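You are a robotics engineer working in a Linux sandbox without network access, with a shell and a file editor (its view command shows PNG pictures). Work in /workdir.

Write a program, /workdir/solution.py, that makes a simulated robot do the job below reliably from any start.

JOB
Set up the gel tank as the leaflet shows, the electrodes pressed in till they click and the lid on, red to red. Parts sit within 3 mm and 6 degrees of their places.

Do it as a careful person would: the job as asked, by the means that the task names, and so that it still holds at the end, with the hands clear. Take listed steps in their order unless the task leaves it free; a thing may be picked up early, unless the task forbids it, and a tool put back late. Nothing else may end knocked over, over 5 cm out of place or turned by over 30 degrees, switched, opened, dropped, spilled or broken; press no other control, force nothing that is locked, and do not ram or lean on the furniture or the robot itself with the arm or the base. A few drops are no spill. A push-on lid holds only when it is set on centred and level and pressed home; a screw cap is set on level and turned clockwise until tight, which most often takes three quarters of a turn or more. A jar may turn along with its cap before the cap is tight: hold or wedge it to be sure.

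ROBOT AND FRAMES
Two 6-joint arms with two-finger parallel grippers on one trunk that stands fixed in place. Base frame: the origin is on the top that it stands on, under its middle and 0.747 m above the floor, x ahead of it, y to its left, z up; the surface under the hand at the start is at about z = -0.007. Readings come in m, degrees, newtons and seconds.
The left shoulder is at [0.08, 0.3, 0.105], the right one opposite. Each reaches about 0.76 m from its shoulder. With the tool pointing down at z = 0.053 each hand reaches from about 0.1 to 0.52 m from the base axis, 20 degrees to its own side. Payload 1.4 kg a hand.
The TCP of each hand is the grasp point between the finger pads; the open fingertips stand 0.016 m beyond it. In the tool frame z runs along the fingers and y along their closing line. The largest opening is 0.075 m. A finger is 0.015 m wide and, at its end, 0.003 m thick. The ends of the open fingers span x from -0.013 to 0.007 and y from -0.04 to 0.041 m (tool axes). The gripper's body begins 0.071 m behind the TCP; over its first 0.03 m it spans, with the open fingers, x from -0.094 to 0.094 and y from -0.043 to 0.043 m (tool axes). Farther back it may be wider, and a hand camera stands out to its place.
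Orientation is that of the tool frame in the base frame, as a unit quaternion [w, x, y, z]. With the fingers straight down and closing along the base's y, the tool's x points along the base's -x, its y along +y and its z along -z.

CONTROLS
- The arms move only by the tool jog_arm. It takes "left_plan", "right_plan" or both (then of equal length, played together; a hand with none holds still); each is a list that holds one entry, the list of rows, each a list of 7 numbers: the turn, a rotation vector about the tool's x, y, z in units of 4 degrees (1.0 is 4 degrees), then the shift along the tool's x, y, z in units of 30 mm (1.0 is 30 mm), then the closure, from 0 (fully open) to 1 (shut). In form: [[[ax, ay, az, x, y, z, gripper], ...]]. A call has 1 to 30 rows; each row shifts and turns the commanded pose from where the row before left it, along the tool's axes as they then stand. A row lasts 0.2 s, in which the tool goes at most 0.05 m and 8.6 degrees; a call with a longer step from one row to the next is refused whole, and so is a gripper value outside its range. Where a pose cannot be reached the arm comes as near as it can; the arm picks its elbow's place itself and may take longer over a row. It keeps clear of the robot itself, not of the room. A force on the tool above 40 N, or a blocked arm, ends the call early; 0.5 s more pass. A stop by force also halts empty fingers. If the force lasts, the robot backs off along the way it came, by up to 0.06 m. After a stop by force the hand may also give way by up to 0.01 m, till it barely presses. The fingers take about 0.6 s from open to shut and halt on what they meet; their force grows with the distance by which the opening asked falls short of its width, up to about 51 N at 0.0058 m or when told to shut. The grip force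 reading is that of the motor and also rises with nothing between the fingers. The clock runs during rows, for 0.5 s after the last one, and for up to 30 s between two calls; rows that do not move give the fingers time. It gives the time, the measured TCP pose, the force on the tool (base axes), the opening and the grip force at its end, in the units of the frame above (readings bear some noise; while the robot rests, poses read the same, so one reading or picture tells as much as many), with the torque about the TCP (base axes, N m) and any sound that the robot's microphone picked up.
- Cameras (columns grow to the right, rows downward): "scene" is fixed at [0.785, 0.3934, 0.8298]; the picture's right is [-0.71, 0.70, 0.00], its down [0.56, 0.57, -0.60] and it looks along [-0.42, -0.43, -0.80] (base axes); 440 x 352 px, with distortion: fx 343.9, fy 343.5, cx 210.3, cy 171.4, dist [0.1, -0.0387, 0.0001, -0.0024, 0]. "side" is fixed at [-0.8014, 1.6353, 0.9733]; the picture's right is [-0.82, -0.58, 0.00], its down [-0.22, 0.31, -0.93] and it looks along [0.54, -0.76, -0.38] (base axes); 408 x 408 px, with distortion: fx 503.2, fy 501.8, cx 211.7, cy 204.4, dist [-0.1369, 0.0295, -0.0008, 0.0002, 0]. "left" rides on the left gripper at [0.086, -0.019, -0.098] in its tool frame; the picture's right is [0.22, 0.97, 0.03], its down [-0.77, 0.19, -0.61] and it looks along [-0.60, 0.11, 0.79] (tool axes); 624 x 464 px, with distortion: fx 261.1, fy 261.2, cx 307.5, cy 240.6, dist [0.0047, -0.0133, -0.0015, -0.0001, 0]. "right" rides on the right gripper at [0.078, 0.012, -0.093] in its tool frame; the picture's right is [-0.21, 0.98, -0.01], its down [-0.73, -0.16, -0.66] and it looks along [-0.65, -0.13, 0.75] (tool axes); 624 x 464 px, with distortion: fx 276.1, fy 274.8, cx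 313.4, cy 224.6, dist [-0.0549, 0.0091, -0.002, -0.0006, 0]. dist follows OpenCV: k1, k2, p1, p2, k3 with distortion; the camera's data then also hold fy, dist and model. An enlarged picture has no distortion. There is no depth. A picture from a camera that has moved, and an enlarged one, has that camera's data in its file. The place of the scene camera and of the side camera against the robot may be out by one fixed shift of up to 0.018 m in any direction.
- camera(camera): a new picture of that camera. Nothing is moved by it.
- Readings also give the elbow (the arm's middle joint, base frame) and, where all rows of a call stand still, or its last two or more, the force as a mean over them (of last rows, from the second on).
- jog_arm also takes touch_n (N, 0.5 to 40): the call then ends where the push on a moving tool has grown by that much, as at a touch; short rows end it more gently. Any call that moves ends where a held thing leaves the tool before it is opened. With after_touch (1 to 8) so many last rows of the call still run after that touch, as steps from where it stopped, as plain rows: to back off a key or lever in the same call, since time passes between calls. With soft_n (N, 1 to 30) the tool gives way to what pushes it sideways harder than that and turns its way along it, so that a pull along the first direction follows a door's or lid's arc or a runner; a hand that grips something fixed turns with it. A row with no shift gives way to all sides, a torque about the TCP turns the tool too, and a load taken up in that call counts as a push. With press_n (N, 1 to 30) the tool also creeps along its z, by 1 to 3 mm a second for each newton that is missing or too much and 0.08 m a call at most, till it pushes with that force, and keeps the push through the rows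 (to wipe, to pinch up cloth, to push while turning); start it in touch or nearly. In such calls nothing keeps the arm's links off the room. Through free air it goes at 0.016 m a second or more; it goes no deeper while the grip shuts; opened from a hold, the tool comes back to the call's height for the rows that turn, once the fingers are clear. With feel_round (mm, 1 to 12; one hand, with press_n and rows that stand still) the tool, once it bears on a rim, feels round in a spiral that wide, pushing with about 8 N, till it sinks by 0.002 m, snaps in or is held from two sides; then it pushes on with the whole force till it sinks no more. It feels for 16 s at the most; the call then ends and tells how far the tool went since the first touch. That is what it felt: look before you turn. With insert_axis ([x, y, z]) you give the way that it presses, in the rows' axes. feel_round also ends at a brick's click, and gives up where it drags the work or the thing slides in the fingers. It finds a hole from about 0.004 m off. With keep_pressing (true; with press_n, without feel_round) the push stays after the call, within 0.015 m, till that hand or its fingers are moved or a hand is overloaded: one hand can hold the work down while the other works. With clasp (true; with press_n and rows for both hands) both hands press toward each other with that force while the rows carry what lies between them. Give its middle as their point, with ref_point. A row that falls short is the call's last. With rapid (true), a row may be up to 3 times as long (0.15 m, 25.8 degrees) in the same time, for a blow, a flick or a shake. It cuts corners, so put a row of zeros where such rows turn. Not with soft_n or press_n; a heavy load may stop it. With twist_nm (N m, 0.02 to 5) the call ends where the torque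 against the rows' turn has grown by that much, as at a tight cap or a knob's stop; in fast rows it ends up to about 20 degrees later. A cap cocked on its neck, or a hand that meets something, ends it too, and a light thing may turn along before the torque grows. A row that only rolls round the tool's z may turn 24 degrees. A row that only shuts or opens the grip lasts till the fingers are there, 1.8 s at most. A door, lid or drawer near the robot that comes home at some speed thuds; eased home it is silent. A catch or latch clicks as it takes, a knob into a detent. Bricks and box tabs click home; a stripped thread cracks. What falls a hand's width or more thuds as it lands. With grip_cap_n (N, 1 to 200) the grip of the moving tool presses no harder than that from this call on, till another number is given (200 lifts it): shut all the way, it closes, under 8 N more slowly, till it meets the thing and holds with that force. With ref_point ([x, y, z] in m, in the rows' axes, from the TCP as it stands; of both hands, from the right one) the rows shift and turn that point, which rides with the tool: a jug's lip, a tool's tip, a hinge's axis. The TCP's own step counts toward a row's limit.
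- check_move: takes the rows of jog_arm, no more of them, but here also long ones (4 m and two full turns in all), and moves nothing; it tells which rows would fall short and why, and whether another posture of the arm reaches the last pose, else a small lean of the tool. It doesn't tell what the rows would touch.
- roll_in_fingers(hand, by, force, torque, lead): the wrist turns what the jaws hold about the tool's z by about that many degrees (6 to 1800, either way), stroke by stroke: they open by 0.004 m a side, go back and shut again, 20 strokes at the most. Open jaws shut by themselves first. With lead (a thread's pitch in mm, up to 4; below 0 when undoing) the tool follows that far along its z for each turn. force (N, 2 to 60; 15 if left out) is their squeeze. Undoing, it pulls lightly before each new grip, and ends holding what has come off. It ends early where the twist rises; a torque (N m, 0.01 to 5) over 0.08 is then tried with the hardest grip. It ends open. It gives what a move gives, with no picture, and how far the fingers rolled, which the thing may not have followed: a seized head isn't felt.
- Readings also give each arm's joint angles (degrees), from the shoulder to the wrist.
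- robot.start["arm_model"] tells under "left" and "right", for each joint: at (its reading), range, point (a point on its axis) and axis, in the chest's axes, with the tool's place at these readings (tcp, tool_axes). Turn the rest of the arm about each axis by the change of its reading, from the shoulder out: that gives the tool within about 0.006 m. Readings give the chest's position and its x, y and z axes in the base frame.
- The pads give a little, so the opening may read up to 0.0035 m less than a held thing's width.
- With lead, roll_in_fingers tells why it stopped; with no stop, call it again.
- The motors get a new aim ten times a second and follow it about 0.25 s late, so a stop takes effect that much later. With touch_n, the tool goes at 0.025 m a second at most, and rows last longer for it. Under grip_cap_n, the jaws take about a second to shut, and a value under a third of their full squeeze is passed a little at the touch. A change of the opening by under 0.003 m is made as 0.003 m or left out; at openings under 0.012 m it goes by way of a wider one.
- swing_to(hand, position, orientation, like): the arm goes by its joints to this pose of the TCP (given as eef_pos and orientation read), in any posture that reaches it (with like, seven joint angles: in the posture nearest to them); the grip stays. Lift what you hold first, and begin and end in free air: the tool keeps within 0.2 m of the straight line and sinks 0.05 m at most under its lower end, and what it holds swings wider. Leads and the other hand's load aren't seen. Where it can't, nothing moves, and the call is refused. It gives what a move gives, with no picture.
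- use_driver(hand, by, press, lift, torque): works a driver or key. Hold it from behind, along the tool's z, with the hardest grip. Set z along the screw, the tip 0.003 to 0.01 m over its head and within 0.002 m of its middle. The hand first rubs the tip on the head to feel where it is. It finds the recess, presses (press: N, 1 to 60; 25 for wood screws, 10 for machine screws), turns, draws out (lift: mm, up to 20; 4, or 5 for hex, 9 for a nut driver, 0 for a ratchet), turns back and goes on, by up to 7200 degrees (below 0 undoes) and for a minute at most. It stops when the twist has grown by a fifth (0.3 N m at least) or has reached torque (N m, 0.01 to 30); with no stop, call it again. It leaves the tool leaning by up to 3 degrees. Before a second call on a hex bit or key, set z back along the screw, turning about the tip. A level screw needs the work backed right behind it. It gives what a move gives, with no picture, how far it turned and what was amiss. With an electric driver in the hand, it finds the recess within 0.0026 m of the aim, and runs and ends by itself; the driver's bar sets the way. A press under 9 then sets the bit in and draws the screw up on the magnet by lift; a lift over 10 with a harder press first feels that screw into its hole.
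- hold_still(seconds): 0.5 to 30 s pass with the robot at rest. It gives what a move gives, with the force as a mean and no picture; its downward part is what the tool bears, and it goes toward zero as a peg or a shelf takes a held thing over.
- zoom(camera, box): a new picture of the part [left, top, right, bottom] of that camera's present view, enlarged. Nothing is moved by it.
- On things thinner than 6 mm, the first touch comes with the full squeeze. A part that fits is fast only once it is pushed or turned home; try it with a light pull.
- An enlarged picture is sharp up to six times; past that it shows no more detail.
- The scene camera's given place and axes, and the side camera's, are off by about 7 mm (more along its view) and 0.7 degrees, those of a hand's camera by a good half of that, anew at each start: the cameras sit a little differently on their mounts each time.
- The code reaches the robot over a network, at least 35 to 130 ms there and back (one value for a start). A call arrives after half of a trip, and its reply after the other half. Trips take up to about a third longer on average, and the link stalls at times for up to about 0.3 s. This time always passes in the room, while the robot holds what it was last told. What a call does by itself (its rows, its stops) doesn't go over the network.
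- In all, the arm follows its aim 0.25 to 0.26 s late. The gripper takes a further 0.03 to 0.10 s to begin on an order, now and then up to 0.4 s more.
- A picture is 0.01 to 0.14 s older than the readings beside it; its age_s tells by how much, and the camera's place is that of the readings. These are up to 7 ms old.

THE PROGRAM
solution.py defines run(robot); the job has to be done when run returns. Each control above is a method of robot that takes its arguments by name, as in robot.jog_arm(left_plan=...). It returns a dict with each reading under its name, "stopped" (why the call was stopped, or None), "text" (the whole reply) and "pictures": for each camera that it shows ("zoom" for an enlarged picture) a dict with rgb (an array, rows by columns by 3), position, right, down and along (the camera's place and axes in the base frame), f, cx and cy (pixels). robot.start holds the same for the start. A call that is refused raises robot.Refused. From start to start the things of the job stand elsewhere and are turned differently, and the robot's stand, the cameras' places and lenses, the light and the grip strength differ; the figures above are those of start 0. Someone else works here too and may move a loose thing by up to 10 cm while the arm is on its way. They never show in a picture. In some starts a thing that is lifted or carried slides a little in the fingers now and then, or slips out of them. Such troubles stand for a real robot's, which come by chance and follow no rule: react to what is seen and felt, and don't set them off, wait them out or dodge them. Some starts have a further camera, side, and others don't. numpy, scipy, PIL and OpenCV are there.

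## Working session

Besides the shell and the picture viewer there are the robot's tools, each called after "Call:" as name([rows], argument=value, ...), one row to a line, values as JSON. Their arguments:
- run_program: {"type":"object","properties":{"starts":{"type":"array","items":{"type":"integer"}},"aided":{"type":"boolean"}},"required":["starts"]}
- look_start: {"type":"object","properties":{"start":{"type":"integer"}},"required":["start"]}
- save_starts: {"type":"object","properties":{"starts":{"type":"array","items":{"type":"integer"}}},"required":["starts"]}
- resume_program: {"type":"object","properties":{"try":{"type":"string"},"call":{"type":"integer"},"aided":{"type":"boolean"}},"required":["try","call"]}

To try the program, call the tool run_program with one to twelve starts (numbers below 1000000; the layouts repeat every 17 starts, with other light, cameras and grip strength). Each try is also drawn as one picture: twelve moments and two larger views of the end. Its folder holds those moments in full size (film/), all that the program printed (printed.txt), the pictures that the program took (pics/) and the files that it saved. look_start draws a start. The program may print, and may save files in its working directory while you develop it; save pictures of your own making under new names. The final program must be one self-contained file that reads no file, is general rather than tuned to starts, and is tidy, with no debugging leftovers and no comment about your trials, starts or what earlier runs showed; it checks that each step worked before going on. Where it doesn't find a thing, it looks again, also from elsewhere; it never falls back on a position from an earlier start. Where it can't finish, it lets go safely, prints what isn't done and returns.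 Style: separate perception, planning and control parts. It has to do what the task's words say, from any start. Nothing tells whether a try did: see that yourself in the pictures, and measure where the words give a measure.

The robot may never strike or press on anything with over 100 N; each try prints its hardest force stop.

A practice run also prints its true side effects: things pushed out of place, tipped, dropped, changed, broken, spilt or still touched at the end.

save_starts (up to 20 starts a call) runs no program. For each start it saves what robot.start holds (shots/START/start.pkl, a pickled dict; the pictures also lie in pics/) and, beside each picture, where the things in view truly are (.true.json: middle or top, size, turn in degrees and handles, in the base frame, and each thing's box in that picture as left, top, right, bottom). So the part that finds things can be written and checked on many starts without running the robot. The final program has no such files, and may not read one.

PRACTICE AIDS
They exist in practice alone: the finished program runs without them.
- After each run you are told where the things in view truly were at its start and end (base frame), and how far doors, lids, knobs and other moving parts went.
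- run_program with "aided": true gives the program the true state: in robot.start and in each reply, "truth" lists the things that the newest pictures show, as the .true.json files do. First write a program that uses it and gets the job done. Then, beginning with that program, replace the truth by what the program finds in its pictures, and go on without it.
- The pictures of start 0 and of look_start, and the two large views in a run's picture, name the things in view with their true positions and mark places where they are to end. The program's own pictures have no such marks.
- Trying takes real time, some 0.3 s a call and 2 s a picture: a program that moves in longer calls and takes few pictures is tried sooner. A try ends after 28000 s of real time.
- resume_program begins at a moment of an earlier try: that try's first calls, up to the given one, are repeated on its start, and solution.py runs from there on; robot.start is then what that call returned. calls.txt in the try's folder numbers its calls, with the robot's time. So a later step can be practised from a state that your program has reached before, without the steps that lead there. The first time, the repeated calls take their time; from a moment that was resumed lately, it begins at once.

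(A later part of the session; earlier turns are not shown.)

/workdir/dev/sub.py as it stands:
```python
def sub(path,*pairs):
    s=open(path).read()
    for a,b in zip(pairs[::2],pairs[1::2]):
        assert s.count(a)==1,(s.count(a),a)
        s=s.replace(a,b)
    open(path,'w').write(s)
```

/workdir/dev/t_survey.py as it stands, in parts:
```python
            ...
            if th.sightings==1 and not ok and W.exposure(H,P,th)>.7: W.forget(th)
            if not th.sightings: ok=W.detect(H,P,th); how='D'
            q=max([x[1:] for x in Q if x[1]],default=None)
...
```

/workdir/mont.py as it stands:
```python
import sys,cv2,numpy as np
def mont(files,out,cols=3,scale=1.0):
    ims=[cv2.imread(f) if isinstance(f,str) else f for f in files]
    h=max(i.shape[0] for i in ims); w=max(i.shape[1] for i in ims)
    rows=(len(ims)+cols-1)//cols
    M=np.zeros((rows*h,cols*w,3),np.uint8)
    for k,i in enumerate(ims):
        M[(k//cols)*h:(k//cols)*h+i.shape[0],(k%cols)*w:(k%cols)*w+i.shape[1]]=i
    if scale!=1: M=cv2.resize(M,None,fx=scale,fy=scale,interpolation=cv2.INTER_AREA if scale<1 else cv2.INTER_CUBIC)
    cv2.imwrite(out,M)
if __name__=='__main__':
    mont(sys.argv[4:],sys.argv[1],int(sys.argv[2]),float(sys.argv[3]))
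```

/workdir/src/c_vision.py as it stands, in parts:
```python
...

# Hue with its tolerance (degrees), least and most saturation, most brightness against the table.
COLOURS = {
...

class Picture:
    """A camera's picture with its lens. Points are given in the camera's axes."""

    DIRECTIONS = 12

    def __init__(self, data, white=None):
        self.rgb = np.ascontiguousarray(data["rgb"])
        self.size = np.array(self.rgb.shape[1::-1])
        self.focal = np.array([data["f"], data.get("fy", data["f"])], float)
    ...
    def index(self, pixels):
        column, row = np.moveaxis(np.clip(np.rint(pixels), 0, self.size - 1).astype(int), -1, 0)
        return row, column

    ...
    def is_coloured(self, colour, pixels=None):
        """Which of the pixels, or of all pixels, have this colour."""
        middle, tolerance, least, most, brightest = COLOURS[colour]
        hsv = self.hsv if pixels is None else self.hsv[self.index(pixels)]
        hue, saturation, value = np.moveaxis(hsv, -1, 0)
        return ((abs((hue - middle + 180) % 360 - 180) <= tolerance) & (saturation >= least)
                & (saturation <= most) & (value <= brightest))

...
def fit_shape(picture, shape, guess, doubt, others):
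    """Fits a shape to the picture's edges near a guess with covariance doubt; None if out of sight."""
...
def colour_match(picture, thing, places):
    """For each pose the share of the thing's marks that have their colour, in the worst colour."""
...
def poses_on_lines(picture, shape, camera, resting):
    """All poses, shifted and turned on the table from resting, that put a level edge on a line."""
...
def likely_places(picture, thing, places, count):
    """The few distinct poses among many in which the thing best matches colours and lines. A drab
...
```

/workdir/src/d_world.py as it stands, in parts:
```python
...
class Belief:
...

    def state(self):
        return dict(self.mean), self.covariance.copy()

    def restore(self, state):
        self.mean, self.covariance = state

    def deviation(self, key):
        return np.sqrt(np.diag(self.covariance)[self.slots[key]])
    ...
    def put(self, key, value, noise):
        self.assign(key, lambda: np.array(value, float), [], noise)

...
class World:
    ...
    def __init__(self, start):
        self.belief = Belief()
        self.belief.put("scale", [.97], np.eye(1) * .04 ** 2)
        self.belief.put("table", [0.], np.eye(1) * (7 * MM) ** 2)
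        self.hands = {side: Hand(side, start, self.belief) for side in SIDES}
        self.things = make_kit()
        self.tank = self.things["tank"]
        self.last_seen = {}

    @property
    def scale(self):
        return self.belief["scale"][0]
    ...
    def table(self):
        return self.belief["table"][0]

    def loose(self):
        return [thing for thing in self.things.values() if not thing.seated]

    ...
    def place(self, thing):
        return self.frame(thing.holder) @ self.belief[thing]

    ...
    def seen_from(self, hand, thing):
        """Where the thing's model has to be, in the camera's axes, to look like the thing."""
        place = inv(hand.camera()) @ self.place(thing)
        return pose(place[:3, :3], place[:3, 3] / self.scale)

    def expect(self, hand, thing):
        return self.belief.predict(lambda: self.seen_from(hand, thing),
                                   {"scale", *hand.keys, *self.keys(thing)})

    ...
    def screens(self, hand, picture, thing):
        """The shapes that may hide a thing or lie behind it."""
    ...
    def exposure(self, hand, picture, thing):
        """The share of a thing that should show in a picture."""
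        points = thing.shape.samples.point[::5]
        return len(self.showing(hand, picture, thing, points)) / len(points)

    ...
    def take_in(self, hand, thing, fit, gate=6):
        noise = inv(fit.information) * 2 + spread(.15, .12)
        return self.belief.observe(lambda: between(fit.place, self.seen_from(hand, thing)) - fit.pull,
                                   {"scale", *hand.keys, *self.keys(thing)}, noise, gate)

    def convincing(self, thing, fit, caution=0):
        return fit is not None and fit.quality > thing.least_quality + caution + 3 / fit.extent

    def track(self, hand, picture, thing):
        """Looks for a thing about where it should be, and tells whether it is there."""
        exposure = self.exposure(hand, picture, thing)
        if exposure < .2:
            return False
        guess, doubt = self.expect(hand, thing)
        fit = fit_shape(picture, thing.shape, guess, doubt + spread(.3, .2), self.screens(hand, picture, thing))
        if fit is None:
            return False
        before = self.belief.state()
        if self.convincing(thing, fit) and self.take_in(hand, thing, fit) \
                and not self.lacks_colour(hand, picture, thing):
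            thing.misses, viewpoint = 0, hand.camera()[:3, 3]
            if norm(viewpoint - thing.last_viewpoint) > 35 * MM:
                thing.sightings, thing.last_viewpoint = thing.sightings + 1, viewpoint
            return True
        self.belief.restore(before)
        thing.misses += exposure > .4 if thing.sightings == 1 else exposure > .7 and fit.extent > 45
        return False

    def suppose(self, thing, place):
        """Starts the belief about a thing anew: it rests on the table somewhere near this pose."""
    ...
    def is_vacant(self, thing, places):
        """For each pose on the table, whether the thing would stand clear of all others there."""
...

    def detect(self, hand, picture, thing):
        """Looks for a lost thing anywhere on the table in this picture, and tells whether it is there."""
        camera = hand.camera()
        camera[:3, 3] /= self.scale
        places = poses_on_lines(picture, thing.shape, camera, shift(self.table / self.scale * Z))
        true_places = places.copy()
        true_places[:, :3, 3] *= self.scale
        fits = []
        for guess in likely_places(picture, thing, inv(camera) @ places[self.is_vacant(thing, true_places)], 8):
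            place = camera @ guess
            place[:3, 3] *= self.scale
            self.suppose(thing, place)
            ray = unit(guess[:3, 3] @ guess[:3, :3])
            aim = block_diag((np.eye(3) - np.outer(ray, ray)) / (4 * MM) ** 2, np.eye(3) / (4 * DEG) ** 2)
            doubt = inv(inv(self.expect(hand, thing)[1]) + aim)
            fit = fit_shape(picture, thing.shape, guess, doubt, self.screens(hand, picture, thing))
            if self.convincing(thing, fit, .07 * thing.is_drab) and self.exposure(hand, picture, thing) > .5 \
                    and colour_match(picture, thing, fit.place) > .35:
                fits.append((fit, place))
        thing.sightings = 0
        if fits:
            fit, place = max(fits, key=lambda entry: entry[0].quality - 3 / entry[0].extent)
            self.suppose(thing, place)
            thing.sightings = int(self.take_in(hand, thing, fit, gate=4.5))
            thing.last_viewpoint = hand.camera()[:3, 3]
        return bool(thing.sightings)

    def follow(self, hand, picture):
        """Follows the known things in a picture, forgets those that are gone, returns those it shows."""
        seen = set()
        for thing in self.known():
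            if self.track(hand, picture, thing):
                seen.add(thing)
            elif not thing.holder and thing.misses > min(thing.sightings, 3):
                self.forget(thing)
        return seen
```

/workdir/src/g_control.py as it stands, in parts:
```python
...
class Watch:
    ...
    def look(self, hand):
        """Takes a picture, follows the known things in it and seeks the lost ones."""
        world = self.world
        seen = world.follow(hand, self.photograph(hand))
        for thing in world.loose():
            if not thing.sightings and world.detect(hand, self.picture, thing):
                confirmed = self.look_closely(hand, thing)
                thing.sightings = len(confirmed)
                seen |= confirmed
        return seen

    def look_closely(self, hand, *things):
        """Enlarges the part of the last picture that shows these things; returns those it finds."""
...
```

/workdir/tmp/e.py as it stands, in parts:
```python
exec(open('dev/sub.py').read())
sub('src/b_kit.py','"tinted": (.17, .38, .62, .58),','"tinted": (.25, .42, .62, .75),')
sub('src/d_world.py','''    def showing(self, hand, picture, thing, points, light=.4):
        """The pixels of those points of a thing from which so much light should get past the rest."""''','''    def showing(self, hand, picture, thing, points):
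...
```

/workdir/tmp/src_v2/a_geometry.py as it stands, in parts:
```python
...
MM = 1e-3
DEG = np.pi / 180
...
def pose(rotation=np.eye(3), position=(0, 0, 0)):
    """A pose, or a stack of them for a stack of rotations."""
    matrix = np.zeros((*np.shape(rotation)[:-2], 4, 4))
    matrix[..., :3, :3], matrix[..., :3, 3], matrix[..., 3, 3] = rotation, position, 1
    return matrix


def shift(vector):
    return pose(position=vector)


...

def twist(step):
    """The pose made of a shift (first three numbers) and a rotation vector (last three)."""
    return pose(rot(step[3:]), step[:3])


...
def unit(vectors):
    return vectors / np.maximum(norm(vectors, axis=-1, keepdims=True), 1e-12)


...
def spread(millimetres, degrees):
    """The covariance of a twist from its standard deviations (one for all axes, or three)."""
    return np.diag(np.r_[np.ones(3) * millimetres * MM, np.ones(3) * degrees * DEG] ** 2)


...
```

View /workdir/tmp/m.png

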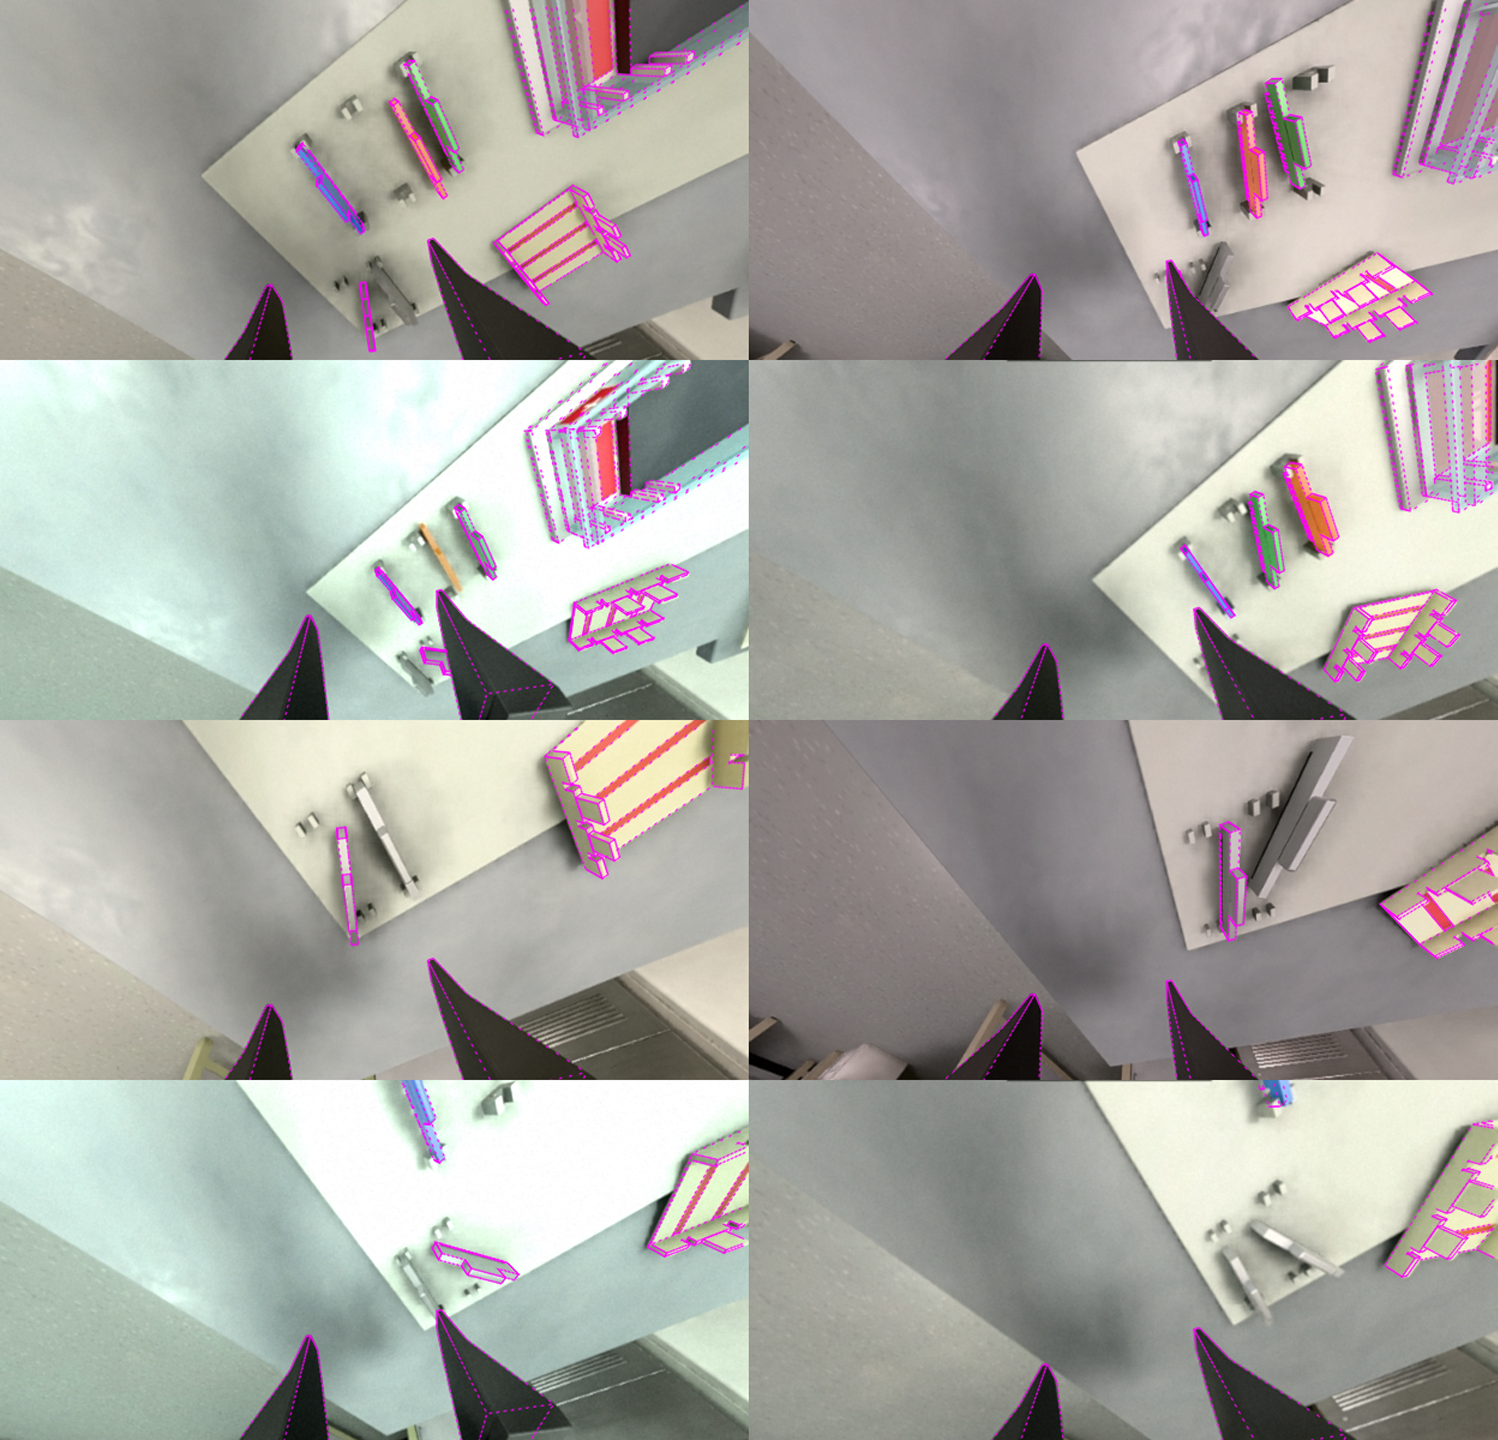

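```bash
cd /workdir; python3 -c "
import cv2
from mont import mont
mont([cv2.imread(f'tmp/s_start{s}.png')[:200,324:624] for s in (19,21,22,25)],'tmp/m.png',4,1.5)"
```

```text
(no output)
```

View /workdir/tmp/m.png

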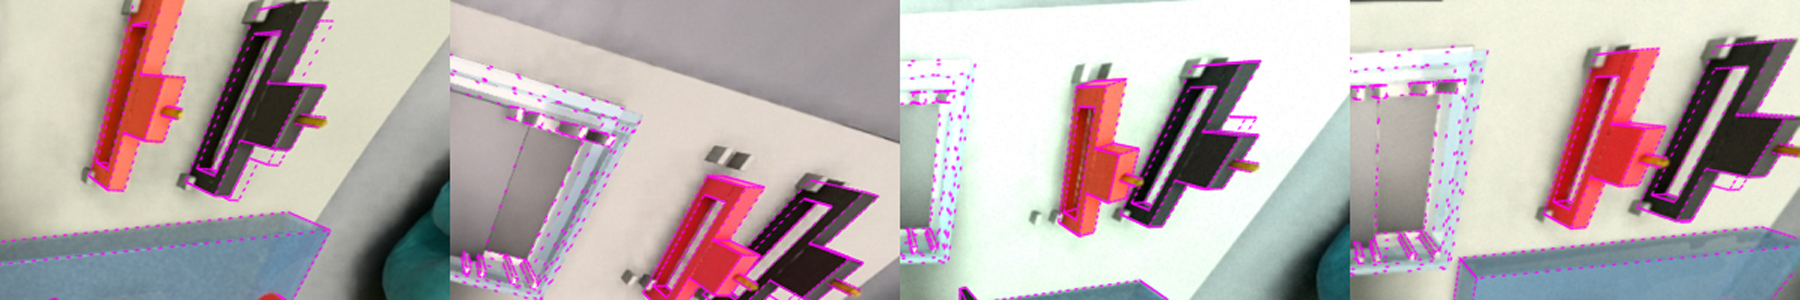

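```bash
cd /workdir; export OMP_NUM_THREADS=1; python3 - <<'EOF'
exec(open('dev/sub.py').read())
s=open('src/c_vision.py').read()
a=s.index('# Hue with its tolerance'); b=s.index('class Picture')
s=s[:a]+'''# Hue with its tolerance (degrees), and the ranges of saturation and of brightness against the table.
ANY = (0, 9)
COLOURS = {
    "red": (0, 22, (.25, 1), ANY), "orange": (31, 17, (.3, 1), ANY), "green": (125, 40, (.25, 1), ANY),
    "blue": (222, 28, (.28, 1), ANY), "tinted": (208, 25, (.12, .6), ANY), "cream": (0, 180, (0, .3), ANY),
    "grey": (0, 180, (0, .16), (.33, 1.1)), "black": (0, 180, (0, .5), (0, .6)),
}


'''+s[b:]
open('src/c_vision.py','w').write(s)
sub('src/c_vision.py','middle, tolerance, least, most, brightest =','middle, tolerance, (least, most), (darkest, brightest) =',
'(saturation <= most) & (value <= brightest))','(saturation <= most) & (value >= darkest) & (value <= brightest))')
s=open('src/d_world.py').read()
a=s.index('    def detect('); b=s.index('    def follow(')
s=s[:a]+'''    def try_place(self, hand, picture, thing, place):
        """Supposes a thing to be about at this pose, and tells how well the picture bears that out."""
        self.suppose(thing, place)
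        guess, doubt = self.expect(hand, thing)
        ray = unit(guess[:3, 3] @ guess[:3, :3])
        aim = block_diag((np.eye(3) - np.outer(ray, ray)) / (4 * MM) ** 2, np.eye(3) / (4 * DEG) ** 2)
        fit = fit_shape(picture, thing.shape, guess, inv(inv(doubt) + aim), self.screens(hand, picture, thing))
        if self.convincing(thing, fit, .07 * thing.is_drab) and colour_match(picture, thing, fit.place) > .35 \\
                and self.take_in(hand, thing, fit, gate=4.5) and self.exposure(hand, picture, thing) > .5 \\
                and self.is_vacant(thing, self.place(thing)[None])[0]:
            return fit.quality - 3 / fit.extent
        return 0

    def detect(self, hand, picture, thing):
        """Looks for a thing anywhere on the table in this picture, and tells whether it is there."""
        camera = rescaled(hand.camera(), 1 / self.scale)
        places = poses_on_lines(picture, thing.shape, camera, shift(self.table / self.scale * Z))
        places = places[self.is_vacant(thing, rescaled(places, self.scale))]
        best_score = 0
        best = before = self.state(thing)
        for guess in likely_places(picture, thing, inv(camera) @ places, 8):
            score = self.try_place(hand, picture, thing, rescaled(camera @ guess, self.scale))
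            if score > best_score:
                thing.last_viewpoint = hand.camera()[:3, 3]
                best_score, best = score, self.state(thing)
            self.restore(thing, before)
        self.restore(thing, best)
        return best_score > 0

'''+s[b:]
open('src/d_world.py','w').write(s)
sub('src/d_world.py',
'''    def state(self):
        return dict(self.mean), self.covariance.copy()

    def restore(self, state):
        self.mean, self.covariance = state

''','',
'''        self.last_seen = {}
''','''        self.last_seen = {}
        for thing in self.things.values():
            self.belief.put(thing, np.eye(4), spread(1000, 180))
''',
'''    def loose(self):''','''    def state(self, thing):
        """All that looking for a thing may change."""
        return dict(self.belief.mean), self.belief.covariance.copy(), dict(vars(thing))

    def restore(self, thing, state):
        mean, covariance, record = state
        self.belief.mean, self.belief.covariance = dict(mean), covariance.copy()
        vars(thing).update(record)

    def loose(self):''',
'''        before = self.belief.state()
''','''        before = self.state(thing)
''','''        self.belief.restore(before)
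''','''        self.restore(thing, before)
''',
'''        place = inv(hand.camera()) @ self.place(thing)
        return pose(place[:3, :3], place[:3, 3] / self.scale)
''','''        return rescaled(inv(hand.camera()) @ self.place(thing), 1 / self.scale)
''')
sub('src/a_geometry.py','''def twist(step):''','''def rescaled(place, factor):
    """A pose, or a stack of them, with its distance from the origin multiplied by a factor."""
    return pose(place[..., :3, :3], place[..., :3, 3] * factor)


def twist(step):''')
sub('src/g_control.py',
'''        """Takes a picture, follows the known things in it and seeks the lost ones."""''','''        """Takes a picture, follows the known things in it, and seeks those not yet seen twice."""''',
'''        for thing in world.loose():
            if not thing.sightings and world.detect(hand, self.picture, thing):
                confirmed = self.look_closely(hand, thing)
                thing.sightings = len(confirmed)
                seen |= confirmed
''','''        for thing in sorted(world.loose(), key=lambda thing: thing.sightings):
            if thing.sightings < 2 and thing not in seen:
                before = world.state(thing)
                if world.detect(hand, self.picture, thing) and self.look_closely(hand, thing):
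                    seen.add(thing)
                else:
                    world.restore(thing, before)
''')
sub('dev/t_survey.py',"if not th.sightings: ok","if th.sightings<2 and not ok: ok")
EOF
./build.sh; (python3 dev/t_survey.py 009_start17 009_start18 009_start19 009_start20 > tmp/a.txt 2>&1 &  python3 dev/t_survey.py 009_start21 009_start22 009_start23 009_start24 009_start25 > tmp/b.txt 2>&1; wait); cat tmp/a.txt tmp/b.txt | grep -v dq | cut -c1-220
```

```text
    tank3:1,3,-2,0 tray2:-8,4,6,1 lid3:2,4,-0,1 red e2:-1,4,1,0 blue 1:3,6,-2,1 green4:2,2,-0,-0 orang3:1,3,1,1 first2:-3,1,4,1
    tank2:-1,-0,-2,1 tray6:-1,-1,-1,-0 lid1:0,3,-2,1 red e2:-2,1,1,-0 black1:-2,2,-0,0 blue 2:-0,-3,0,1 green1:1,-2,-2,1 orang2:-0,-2,1,0 first4:1,-3,-1,0 secon4:1,-1,-1,1
    tank4:0,1,-3,-1 tray7:1,-1,-3,-1 lid3:3,3,-2,0 red e2:1,2,1,-1 black2:1,3,1,-1 blue 3:-1,-1,-1,-0 green3:-0,0,-1,-0 orang3:-1,-0,-1,-0 first2:-1,-2,-2,-0
    tank5:1,-0,-2,-1 tray2:1,-2,1,0 red e2:1,1,0,-1 black2:1,1,1,-1 blue 3:-0,-2,-1,-1 green4:-0,-1,-0,0 orang4:-1,-1,-1,-1 first2:1,-2,-1,-0
    tank3:2,1,-4,-1 tray7:1,-1,-3,-0 lid4:6,1,-2,-0 red e2:4,2,0,-1 black2:4,2,1,-1 blue 4:0,-1,-2,-1 green4:0,-0,-2,-0 orang3:1,-1,-2,-1 first3:-1,-2,-2,-1 secon3:-0,-1,-2,-1
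    tank5:2,2,-4,-1 tray4:1,1,-2,-1 lid3:4,4,-1,0 red e2:1,5,-1,0 black2:2,6,-1,-1 blue 3:1,-0,-4,-0 green2:0,0,-2,-1 first3:3,-1,-4,1
    tank2:4,3,-1,-1 tray7:2,-3,-2,-1 lid3:11,1,-0,-1 red e2:9,4,3,-1 black1:10,4,3,-1 blue 4:-2,1,-1,-1 green3:-0,2,0,-1 orang4:-1,2,0,-1 first4:-2,-2,-1,-1 secon3:-1,-2,-1,-1
    tank3:1,1,-2,0 tray7:1,0,-2,0 red e2:-1,1,2,0 black1:0,1,3,0 blue 4:1,-1,-2,0 green4:1,-1,-1,0 orang4:1,-1,-1,0 first5:1,-0,-1,0 secon3:1,-1,-2,0
    tank3:0,1,-2,0 tray6:1,-1,-2,-0 lid2:3,3,-0,0 red e2:1,2,0,0 black2:1,3,1,-0 blue 2:-1,-0,-0,0 green2:-0,-0,0,0 orang3:-0,0,-0,0
```

Call:
run_program(starts=[34,35,36,37,38,39,45,46], aided=true)

```text
start 34: the program ran to its end; ended at 464 s after 436 calls; force stops 0; side effects: none; picture: runs/013_start34/film.png
truly, at the start (base frame, m): gel tray middle [0.552, -0.187, 0.014], turned -122.0 degrees; casting gate middle [0.438, -0.297, 0.022], turned 109.0 degrees; casting gate middle [0.432, -0.371, 0.022], turned 111.0 degrees; blue gel comb middle [0.323, -0.316, 0.023], turned -83.0 degrees; green gel comb middle [0.332, -0.257, 0.019], turned 105.0 degrees; orange gel comb middle [0.306, -0.245, 0.019], turned 108.0 degrees; gel tank lid middle [0.432, 0.017, 0.026], turned -93.0 degrees; black electrode middle [0.263, 0.176, 0.034], turned -83.0 degrees; red electrode middle [0.271, 0.116, 0.034], turned 97.0 degrees; gel tank leaflet middle [0.605, 0.253, 0.126], turned -84.0 degrees; teal lab t-shirt middle [0.283, 0.461, 0.039], its own corners (two of the hem, then the upper outer ends) [[0.313, 0.563, -0.005], [0.299, 0.53, -0.006], [0.232, 0.552, 0.024], [0.246, 0.553, -0.003]], the middle of its top edge [0.269, 0.4, 0.072], 12% lying open; gel tank kit board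 middle [0.35, -0.054, 0.008], turned -83.0 degrees; gel tank middle [0.299, -0.06, 0.024], turned -83.0 degrees
truly, at the end (base frame, m): gel tray middle [0.299, -0.06, 0.043], turned -83.0 degrees; casting gate middle [0.306, -0.113, 0.044], turned 97.0 degrees; casting gate middle [0.293, -0.007, 0.044], turned 97.0 degrees; blue gel comb middle [0.296, -0.032, 0.047], turned -83.0 degrees; green gel comb middle [0.3, -0.06, 0.047], turned 97.0 degrees; orange gel comb middle [0.303, -0.088, 0.047], turned 97.0 degrees; gel tank lid middle [0.299, -0.059, 0.065], turned -83.0 degrees; black electrode middle [0.289, 0.025, 0.046], turned -83.0 degrees; red electrode middle [0.309, -0.144, 0.046], turned 97.0 degrees; teal lab t-shirt middle [0.283, 0.461, 0.039], its own corners (two of the hem, then the upper outer ends) [[0.313, 0.563, -0.005], [0.299, 0.53, -0.006], [0.232, 0.552, 0.024], [0.246, 0.553, -0.003]], the middle of its top edge [0.269, 0.4, 0.072], 12% lying open; gel tank middle [0.299, -0.06, 0.024], turned -83.0 degrees; gel tank kit board middle [0.35, -0.054, 0.008], turned -83.0 degrees; gel tank leaflet middle [0.605, 0.253, 0.126], turned -84.0 degrees
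calls 437 cpu 44

start 35: the program ran to its end; ended at 122 s after 69 calls; force stops 0; side effects: none; picture: runs/013_start35/film.png
truly, at the start (base frame, m): gel tray middle [0.359, -0.267, 0.02], turned 92.0 degrees; casting gate middle [0.36, -0.456, 0.021], turned -67.0 degrees; casting gate middle [0.33, -0.516, 0.021], turned 80.0 degrees; blue gel comb middle [0.219, -0.439, 0.022], turned -94.0 degrees; green gel comb middle [0.205, -0.39, 0.018], turned 75.0 degrees; orange gel comb middle [0.224, -0.353, 0.022], turned 86.0 degrees; gel tank lid middle [0.366, 0.053, 0.026], turned -94.0 degrees; black electrode middle [0.253, 0.067, 0.034], turned -94.0 degrees; red electrode middle [0.257, 0.021, 0.034], turned 84.0 degrees; teal lab t-shirt middle [0.327, 0.337, 0.037], its own corners (two of the hem, then the upper outer ends) [[0.375, 0.432, -0.007], [0.355, 0.402, -0.007], [0.293, 0.437, 0.022], [0.307, 0.434, -0.005]], the middle of its top edge [0.302, 0.28, 0.07], 13% lying open; gel tank leaflet middle [0.584, 0.093, 0.124], turned -100.0 degrees
truly, at the end (base frame, m): gel tray middle [0.359, -0.267, 0.02], turned 92.0 degrees; casting gate middle [0.36, -0.456, 0.021], turned -67.0 degrees; casting gate middle [0.33, -0.516, 0.021], turned 80.0 degrees; blue gel comb middle [0.219, -0.439, 0.022], turned -94.0 degrees; green gel comb middle [0.205, -0.39, 0.018], turned 75.0 degrees; orange gel comb middle [0.224, -0.353, 0.022], turned 86.0 degrees; gel tank lid middle [0.366, 0.053, 0.026], turned -94.0 degrees; black electrode middle [0.253, 0.067, 0.034], turned -94.0 degrees; red electrode middle [0.257, 0.021, 0.034], turned 84.0 degrees; teal lab t-shirt middle [0.327, 0.337, 0.037], its own corners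 (two of the hem, then the upper outer ends) [[0.375, 0.432, -0.007], [0.355, 0.402, -0.007], [0.294, 0.436, 0.022], [0.307, 0.434, -0.005]], the middle of its top edge [0.301, 0.28, 0.07], 13% lying open; gel tank middle [0.243, -0.177, 0.023], turned -94.0 degrees; gel tank kit board middle [0.295, -0.181, 0.007], turned -94.0 degrees; gel tank leaflet middle [0.584, 0.093, 0.124], turned -100.0 degrees
Not done, because the leaflet can't be read. Not in place: tray, lid, red electrode, black electrode, blue comb, green comb, orange comb, first gate, second gate.
calls 70 cpu 8

start 36: the program ran to its end; ended at 474 s after 401 calls; force stops 0; side effects: none; picture: runs/013_start36/film.png
truly, at the start (base frame, m): gel tray middle [0.427, -0.318, 0.02], turned -170.0 degrees; casting gate middle [0.373, -0.47, 0.021], turned 89.0 degrees; casting gate middle [0.384, -0.51, 0.021], turned 62.0 degrees; blue gel comb middle [0.249, -0.453, 0.022], turned -91.0 degrees; green gel comb middle [0.251, -0.367, 0.022], turned 89.0 degrees; orange gel comb middle [0.265, -0.385, 0.018], turned 89.0 degrees; gel tank lid middle [0.38, 0.031, 0.025], turned 97.0 degrees; black electrode middle [0.261, 0.054, 0.033], turned -91.0 degrees; red electrode middle [0.259, -0.008, 0.033], turned 89.0 degrees; teal lab t-shirt middle [0.322, 0.327, 0.037], its own corners (two of the hem, then the upper outer ends) [[0.366, 0.424, -0.007], [0.348, 0.393, -0.007], [0.285, 0.425, 0.022], [0.298, 0.424, -0.005]], the middle of its top edge [0.3, 0.269, 0.07], 13% lying open; gel tank leaflet middle [0.579, 0.097, 0.124], turned -94.0 degrees
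truly, at the end (base frame, m): gel tray middle [0.262, -0.19, 0.043], turned -91.0 degrees; casting gate middle [0.264, -0.136, 0.044], turned 88.0 degrees; casting gate middle [0.261, -0.245, 0.044], turned 88.0 degrees; blue gel comb middle [0.263, -0.162, 0.046], turned -91.0 degrees; green gel comb middle [0.263, -0.19, 0.046], turned 89.0 degrees; orange gel comb middle [0.262, -0.218, 0.046], turned 88.0 degrees; gel tank lid middle [0.261, -0.189, 0.065], turned -91.0 degrees; black electrode middle [0.264, -0.103, 0.045], turned -91.0 degrees; red electrode middle [0.26, -0.277, 0.045], turned 89.0 degrees; teal lab t-shirt middle [0.322, 0.327, 0.037], its own corners (two of the hem, then the upper outer ends) [[0.366, 0.424, -0.007], [0.348, 0.393, -0.008], [0.285, 0.425, 0.022], [0.298, 0.423, -0.005]], the middle of its top edge [0.299, 0.27, 0.07], 13% lying open; gel tank middle [0.262, -0.19, 0.023], turned -91.0 degrees; gel tank kit board middle [0.314, -0.191, 0.006], turned -91.0 degrees; gel tank leaflet middle [0.579, 0.097, 0.124], turned -94.0 degrees
calls 402 cpu 37

start 37: the program ran to its end; ended at 134 s after 75 calls; force stops 0; side effects: none; picture: runs/013_start37/film.png
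truly, at the start (base frame, m): gel tray middle [0.561, -0.551, 0.014], turned 154.0 degrees; casting gate middle [0.422, -0.433, 0.023], turned 63.0 degrees; casting gate middle [0.434, -0.481, 0.023], turned 95.0 degrees; blue gel comb middle [0.3, -0.435, 0.024], turned -85.0 degrees; green gel comb middle [0.296, -0.355, 0.02], turned 95.0 degrees; orange gel comb middle [0.278, -0.381, 0.02], turned -93.0 degrees; gel tank lid middle [0.388, 0.091, 0.027], turned 95.0 degrees; black electrode middle [0.258, 0.092, 0.036], turned -85.0 degrees; red electrode middle [0.263, 0.028, 0.036], turned 95.0 degrees; teal lab t-shirt middle [0.295, 0.36, 0.038], its own corners (two of the hem, then the upper outer ends) [[0.329, 0.461, -0.006], [0.313, 0.428, -0.007], [0.247, 0.454, 0.022], [0.261, 0.453, -0.004]], the middle of its top edge [0.278, 0.3, 0.071], 12% lying open; gel tank leaflet middle [0.576, 0.185, 0.125], turned -89.0 degrees; vacuum manifold kit board middle [0.495, 0.102, -0.182], turned -85.0 degrees
truly, at the end (base frame, m): gel tray middle [0.561, -0.551, 0.014], turned 154.0 degrees; casting gate middle [0.422, -0.433, 0.023], turned 63.0 degrees; casting gate middle [0.434, -0.481, 0.023], turned 95.0 degrees; blue gel comb middle [0.3, -0.435, 0.024], turned -85.0 degrees; green gel comb middle [0.296, -0.355, 0.02], turned 95.0 degrees; orange gel comb middle [0.278, -0.381, 0.02], turned -93.0 degrees; gel tank lid middle [0.388, 0.091, 0.027], turned 95.0 degrees; black electrode middle [0.258, 0.092, 0.036], turned -85.0 degrees; red electrode middle [0.263, 0.028, 0.036], turned 95.0 degrees; teal lab t-shirt middle [0.295, 0.36, 0.038], its own corners (two of the hem, then the upper outer ends) [[0.329, 0.461, -0.006], [0.313,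 0.428, -0.007], [0.248, 0.454, 0.022], [0.261, 0.453, -0.004]], the middle of its top edge [0.278, 0.301, 0.071], 12% lying open; gel tank middle [0.285, -0.161, 0.025], turned -85.0 degrees; gel tank kit board middle [0.34, -0.157, 0.008], turned -85.0 degrees; gel tank leaflet middle [0.576, 0.185, 0.125], turned -89.0 degrees
Not done, because the leaflet can't be read. Not in place: tray, lid, red electrode, black electrode, blue comb, green comb, orange comb, first gate, second gate.
calls 76 cpu 10

start 38: the program ran to its end; ended at 132 s after 75 calls; force stops 0; side effects: none; picture: runs/013_start38/film.png
truly, at the start (base frame, m): gel tray middle [0.476, -0.252, 0.023], turned -55.0 degrees; casting gate middle [0.375, -0.391, 0.026], turned -120.0 degrees; casting gate middle [0.399, -0.43, 0.026], turned 83.0 degrees; blue gel comb middle [0.268, -0.385, 0.027], turned -91.0 degrees; green gel comb middle [0.26, -0.314, 0.023], turned 99.0 degrees; orange gel comb middle [0.269, -0.341, 0.027], turned 89.0 degrees; gel tank lid middle [0.429, 0.107, 0.03], turned 104.0 degrees; black electrode middle [0.28, 0.137, 0.038], turned -91.0 degrees; red electrode middle [0.288, 0.084, 0.038], turned 101.0 degrees; teal lab t-shirt middle [0.343, 0.402, 0.04], its own corners (two of the hem, then the upper outer ends) [[0.387, 0.499, -0.003], [0.369, 0.469, -0.003], [0.306, 0.501, 0.026], [0.319, 0.499, -0.001]], the middle of its top edge [0.32, 0.343, 0.073], 13% lying open; gel tank kit board middle [0.335, -0.116, 0.011], turned -91.0 degrees; gel tank middle [0.281, -0.115, 0.028], turned -91.0 degrees; gel tank leaflet middle [0.632, 0.155, 0.128], turned -92.0 degrees; teal sample box left front ear middle [0.179, -0.256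, -0.188], turned to -0.0 degrees (shut 90.0, open 0.0); teal sample box front wall middle [0.179, -0.37, -0.188], turned to -0.0 degrees (shut 90.0, open 0.0); teal sample box wall top middle [0.153, -0.37, -0.188], turned to -0.0 degrees (shut 90.0, open 0.0)
truly, at the end (base frame, m): gel tray middle [0.476, -0.252, 0.023], turned -55.0 degrees; casting gate middle [0.375, -0.391, 0.026], turned -120.0 degrees; casting gate middle [0.399, -0.43, 0.026], turned 83.0 degrees; blue gel comb middle [0.268, -0.385, 0.027], turned -91.0 degrees; green gel comb middle [0.26, -0.314, 0.023], turned 99.0 degrees; orange gel comb middle [0.269, -0.341, 0.027], turned 89.0 degrees; gel tank lid middle [0.429, 0.107, 0.03], turned 104.0 degrees; black electrode middle [0.28, 0.137, 0.038], turned -91.0 degrees; red electrode middle [0.288, 0.084, 0.038], turned 101.0 degrees; teal lab t-shirt middle [0.343, 0.403, 0.04], its own corners (two of the hem, then the upper outer ends) [[0.387, 0.499, -0.003], [0.369, 0.469, -0.003], [0.306, 0.5, 0.025], [0.319, 0.499, -0.001]], the middle of its top edge [0.32, 0.343, 0.072], 13% lying open; gel tank middle [0.281, -0.115, 0.028], turned -91.0 degrees; gel tank kit board middle [0.335, -0.116, 0.011], turned -91.0 degrees; gel tank leaflet middle [0.632, 0.155, 0.128], turned -92.0 degrees
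truly, parts that move: teal sample box left front ear turns from 90 (shut) to 0 (open) degrees: -0 at the start, -0 to -0 on the way, -0 at the end; teal sample box front wall turns from 90 (shut) to 0 (open) degrees: -0 at the start, -0 to -0 on the way, -0 at the end; teal sample box wall top turns from 90 (shut) to 0 (open) degrees: -0 at the start, -0 to -0 on the way, -0 at the end; teal sample box inner wall turns from 90 (shut) to 0 (open) degrees: 0 at the start, 0 to 0 on the way, 0 at the end
Not done, because the leaflet can't be read. Not in place: tray, lid, red electrode, black electrode, blue comb, green comb, orange comb, first gate, second gate.
calls 76 cpu 9

start 39: the program ran to its end; ended at 453 s after 391 calls; force stops 0; side effects: none; picture: runs/013_start39/film.png
truly, at the start (base frame, m): gel tray middle [0.499, -0.221, 0.025], turned -94.0 degrees; casting gate middle [0.44, -0.423, 0.029], turned -47.0 degrees; casting gate middle [0.443, -0.474, 0.029], turned 96.0 degrees; blue gel comb middle [0.315, -0.433, 0.03], turned -84.0 degrees; green gel comb middle [0.307, -0.348, 0.03], turned 96.0 degrees; orange gel comb middle [0.303, -0.38, 0.026], turned 95.0 degrees; gel tank lid middle [0.428, 0.028, 0.033], turned 103.0 degrees; black electrode middle [0.266, 0.066, 0.041], turned -84.0 degrees; red electrode middle [0.276, 0.014, 0.041], turned 109.0 degrees; teal lab t-shirt middle [0.294, 0.348, 0.045], its own corners (two of the hem, then the upper outer ends) [[0.326, 0.449, 0.001], [0.311, 0.416, 0.001], [0.245, 0.44, 0.03], [0.259, 0.44, 0.003]], the middle of its top edge [0.278, 0.287, 0.078], 12% lying open; gel tank kit board middle [0.348, -0.168, 0.014], turned -84.0 degrees; gel tank middle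 [0.296, -0.173, 0.031], turned -84.0 degrees; gel tank leaflet middle [0.603, 0.158, 0.132], turned -84.0 degrees; orange tube case middle [0.469, -0.59, -0.176], turned -136.0 degrees
truly, at the end (base frame, m): gel tray middle [0.297, -0.173, 0.05], turned -85.0 degrees; casting gate middle [0.291, -0.119, 0.051], turned -84.0 degrees; casting gate middle [0.302, -0.227, 0.051], turned 96.0 degrees; blue gel comb middle [0.294, -0.145, 0.054], turned -85.0 degrees; green gel comb middle [0.297, -0.174, 0.054], turned 95.0 degrees; orange gel comb middle [0.3, -0.201, 0.054], turned 96.0 degrees; gel tank lid middle [0.296, -0.173, 0.073], turned -85.0 degrees; black electrode middle [0.288, -0.087, 0.053], turned -84.0 degrees; red electrode middle [0.305, -0.259, 0.053], turned 95.0 degrees; teal lab t-shirt middle [0.294, 0.348, 0.045], its own corners (two of the hem, then the upper outer ends) [[0.326, 0.449, 0.001], [0.311, 0.416, 0.001], [0.245, 0.44, 0.03], [0.259, 0.44, 0.003]], the middle of its top edge [0.278, 0.287, 0.078], 12% lying open; gel tank middle [0.296, -0.173, 0.031], turned -84.0 degrees; gel tank kit board middle [0.348, -0.168, 0.014], turned -84.0 degrees; gel tank leaflet middle [0.603, 0.158, 0.132], turned -84.0 degrees
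Trouble with the tray: the tank isn't where it was.
calls 392 cpu 41

start 45: the program ran to its end; ended at 498 s after 297 calls; force stops 0; side effects: none; picture: runs/013_start45/film.png
truly, at the start (base frame, m): gel tray middle [0.388, -0.391, 0.019], turned -77.0 degrees; casting gate middle [0.314, -0.488, 0.02], turned 68.0 degrees; casting gate middle [0.321, -0.533, 0.02], turned 84.0 degrees; blue gel comb middle [0.195, -0.474, 0.021], turned -97.0 degrees; green gel comb middle [0.203, -0.4, 0.017], turned 79.0 degrees; orange gel comb middle [0.195, -0.425, 0.017], turned 75.0 degrees; gel tank lid middle [0.365, 0.007, 0.024], turned 86.0 degrees; black electrode middle [0.256, 0.028, 0.032], turned -97.0 degrees; red electrode middle [0.255, -0.031, 0.032], turned 78.0 degrees; teal lab t-shirt middle [0.344, 0.295, 0.035], its own corners (two of the hem, then the upper outer ends) [[0.397, 0.387, -0.008], [0.375, 0.358, -0.008], [0.316, 0.396, 0.021], [0.329, 0.393, -0.006]], the middle of its top edge [0.315, 0.238, 0.068], 13% lying open; gel tank leaflet middle [0.586, 0.064, 0.123], turned -98.0 degrees; yellow tube case middle [0.161, -0.63, -0.185], turned -114.0 degrees; orange tube case middle [0.263, -0.712, -0.185], turned -90.0 degrees; small gel pack middle [0.037, -0.603, -0.185]; teal sample box front wall middle [0.105, -0.459, -0.193], turned to -0.0 degrees (shut 90.0, open 0.0); teal sample box wall top middle [0.079, -0.456, -0.193], turned to -0.0 degrees (shut 90.0, open 0.0)
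truly, at the end (base frame, m): gel tray middle [0.233, -0.214, 0.042], turned 83.0 degrees; casting gate middle [0.314, -0.488, 0.02], turned 68.0 degrees; casting gate middle [0.239, -0.16, 0.043], turned 83.0 degrees; blue gel comb middle [0.195, -0.474, 0.021], turned -97.0 degrees; green gel comb middle [0.203, -0.4, 0.017], turned 79.0 degrees; orange gel comb middle [0.195, -0.425, 0.017], turned 75.0 degrees; gel tank lid middle [0.365, 0.007, 0.024], turned 86.0 degrees; black electrode middle [0.244, -0.128, 0.044], turned -97.0 degrees; red electrode middle [0.223, -0.301, 0.044], turned 83.0 degrees; teal lab t-shirt middle [0.344, 0.295, 0.036], its own corners (two of the hem, then the upper outer ends) [[0.397, 0.387, -0.008], [0.375, 0.358, -0.008], [0.316, 0.396, 0.021], [0.329, 0.393, -0.006]], the middle of its top edge [0.315, 0.238, 0.068], 13% lying open; gel tank middle [0.233, -0.214, 0.022], turned -97.0 degrees; gel tank kit board middle [0.286, -0.221, 0.006], turned -97.0 degrees; gel tank leaflet middle [0.586, 0.064, 0.123], turned -98.0 degrees
truly, parts that move: teal sample box front wall turns from 90 (shut) to 0 (open) degrees: -0 at the start, -0 to -0 on the way, -0 at the end; teal sample box wall top turns from 90 (shut) to 0 (open) degrees: -0 at the start, -0 to -0 on the way, -0 at the end; teal sample box left front ear turns from 90 (shut) to 0 (open) degrees: -0 at the start, -0 to -0 on the way, -0 at the end; teal sample box inner wall turns from 90 (shut) to 0 (open) degrees: 0 at the start, 0 to 0 on the way, 0 at the end
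Trouble with the first gate: it didn't stay in its seat.
Not done, because the first gate is nowhere to be seen. Not in place: lid, blue comb, green comb, orange comb, first gate, second gate.
calls 298 cpu 39

start 46: the program ran to its end; ended at 443 s after 394 calls; force stops 0; side effects: ts shirt was pushed out of place; picture: runs/013_start46/film.png
truly, at the start (base frame, m): gel tray middle [0.395, -0.274, 0.021], turned -88.0 degrees; casting gate middle [0.396, -0.501, 0.022], turned 110.0 degrees; casting gate middle [0.421, -0.536, 0.022], turned 86.0 degrees; blue gel comb middle [0.278, -0.485, 0.023], turned -85.0 degrees; green gel comb middle [0.271, -0.397, 0.023], turned 95.0 degrees; orange gel comb middle [0.282, -0.421, 0.02], turned 99.0 degrees; gel tank lid middle [0.365, 0.029, 0.027], turned 95.0 degrees; black electrode middle [0.237, 0.03, 0.035], turned -85.0 degrees; red electrode middle [0.242, -0.033, 0.035], turned 95.0 degrees; teal lab t-shirt middle [0.293, 0.314, 0.04], its own corners (two of the hem, then the upper outer ends) [[0.307, 0.406, -0.006], [0.291, 0.372, -0.006], [0.225, 0.399, 0.02], [0.26, 0.414, 0.023]], the middle of its top edge [0.273, 0.261, 0.076], 14% lying open; gel tank leaflet middle [0.566, 0.102, 0.125], turned -84.0 degrees; gel tank middle [0.264, -0.217, 0.024], turned -85.0 degrees; gel tank kit board middle [0.317, -0.213, 0.008], turned -85.0 degrees; vacuum manifold kit board middle [0.472, 0.045, -0.182], turned -85.0 degrees
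truly, at the end (base frame, m): gel tray middle [0.263, -0.217, 0.045], turned 94.0 degrees; casting gate middle [0.26, -0.161, 0.046], turned 94.0 degrees; casting gate middle [0.269, -0.272, 0.046], turned 94.0 degrees; blue gel comb middle [0.261, -0.188, 0.049], turned -86.0 degrees; green gel comb middle [0.265, -0.216, 0.049], turned 94.0 degrees; orange gel comb middle [0.267, -0.246, 0.049], turned 94.0 degrees; gel tank lid middle [0.263, -0.218, 0.068], turned -85.0 degrees; black electrode middle [0.257, -0.129, 0.047], turned -85.0 degrees; red electrode middle [0.271, -0.305, 0.047], turned 94.0 degrees; teal lab t-shirt middle [0.314, 0.276, 0.026], its own corners (two of the hem, then the upper outer ends) [[0.307, 0.408, -0.006], [0.292, 0.373, -0.006], [0.207, 0.391, 0.035], [0.369, 0.332, 0.089]], the middle of its top edge [0.253, 0.193, 0.033], 19% lying open; gel tank middle [0.264, -0.217, 0.024], turned -85.0 degrees; gel tank kit board middle [0.317, -0.213, 0.008], turned -85.0 degrees; gel tank leaflet middle [0.566, 0.102, 0.125], turned -84.0 degrees
Trouble with the tray: the tray isn't where it was.
calls 395 cpu 41
```

```bash
cd /workdir; export OMP_NUM_THREADS=1; head -4 runs/013_start46/trace.txt | cut -c1-150; grep "move l" runs/013_start46/trace.txt | head -5 | cut -c1-150; ls runs/013_start46/film; python3 -c "
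import cv2,glob
from mont import mont
f=sorted(glob.glob('runs/013_start46/film/*.png'))
ims=[cv2.imread(x) for x in ['runs/013_start46/pics/000_left.png','shots/12/pics/000_left.png','runs/013_start45/pics/000_left.png',f[0],f[1],f[-1]]]
ims=[cv2.resize(i,(600,int(600*i.shape[0]/i.shape[1]))) for i in ims]
mont(ims,'tmp/m.png',3,1)"; ls shots/12/pics runs/013_start46/pics | head -20
```

```text
1   move l 11 [392. 295. 250.] err [-2.8 -1.1 -3.2 -0.4  0.9 -0.1] f [-1.0, 0.3, -1.5]  
2   move r 11 [ 161. -541.  250.] err [ 0.5  0.8 -0.9  0.2  0.2  0. ] f [-0.7, 0.8, 0.0]  
3   move l 10 [280. 300. 250.] err [ 1.9  0.6  2.2  0.  -0.7 -0.1] f [0.4, 1.0, 0.7]  
5   move r 31 [ 250. -100.  140.] err [-0.7 -0.6 -1.1  0.  -0.1  0.1] f [-1.3, -0.7, -0.1]  
1   move l 11 [392. 295. 250.] err [-2.8 -1.1 -3.2 -0.4  0.9 -0.1] f [-1.0, 0.3, -1.5]  
3   move l 10 [280. 300. 250.] err [ 1.9  0.6  2.2  0.  -0.7 -0.1] f [0.4, 1.0, 0.7]  
33   move l 19 [263. -87. 139.] err [-0.5 -1.4  3.8 -0.7 -0.4  0.1] f [-2.4, 5.1, -3.3]  
35   move l 16 [350. 250. 230.] err [ 1.7 -0.3 -0.4  0.1  0.2  0.1] f [0.6, -0.8, 0.4]  
37   move l 6 [280. 300. 250.] err [-0.9 -2.   2.8 -0.  -0.3  0.2] f [0.4, 0.4, -1.2]  
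00_0s.png
01_28s.png
02_51s.png
03_78s.png
04_106s.png
05_131s.png
06_157s.png
07_197s.png
08_251s.png
09_313s.png
10_366s.png
11_443s.png
runs/013_start46/pics:
000_left.json
000_left.png
000_right.json
000_right.png
000_scene.json
000_scene.png
000_side.json
000_side.png
008_right.json
008_right.png
009_zoom.json
009_zoom.png
010_zoom.json
010_zoom.png
011_zoom.json
011_zoom.png
012_zoom.json
012_zoom.png
013_zoom.json
```

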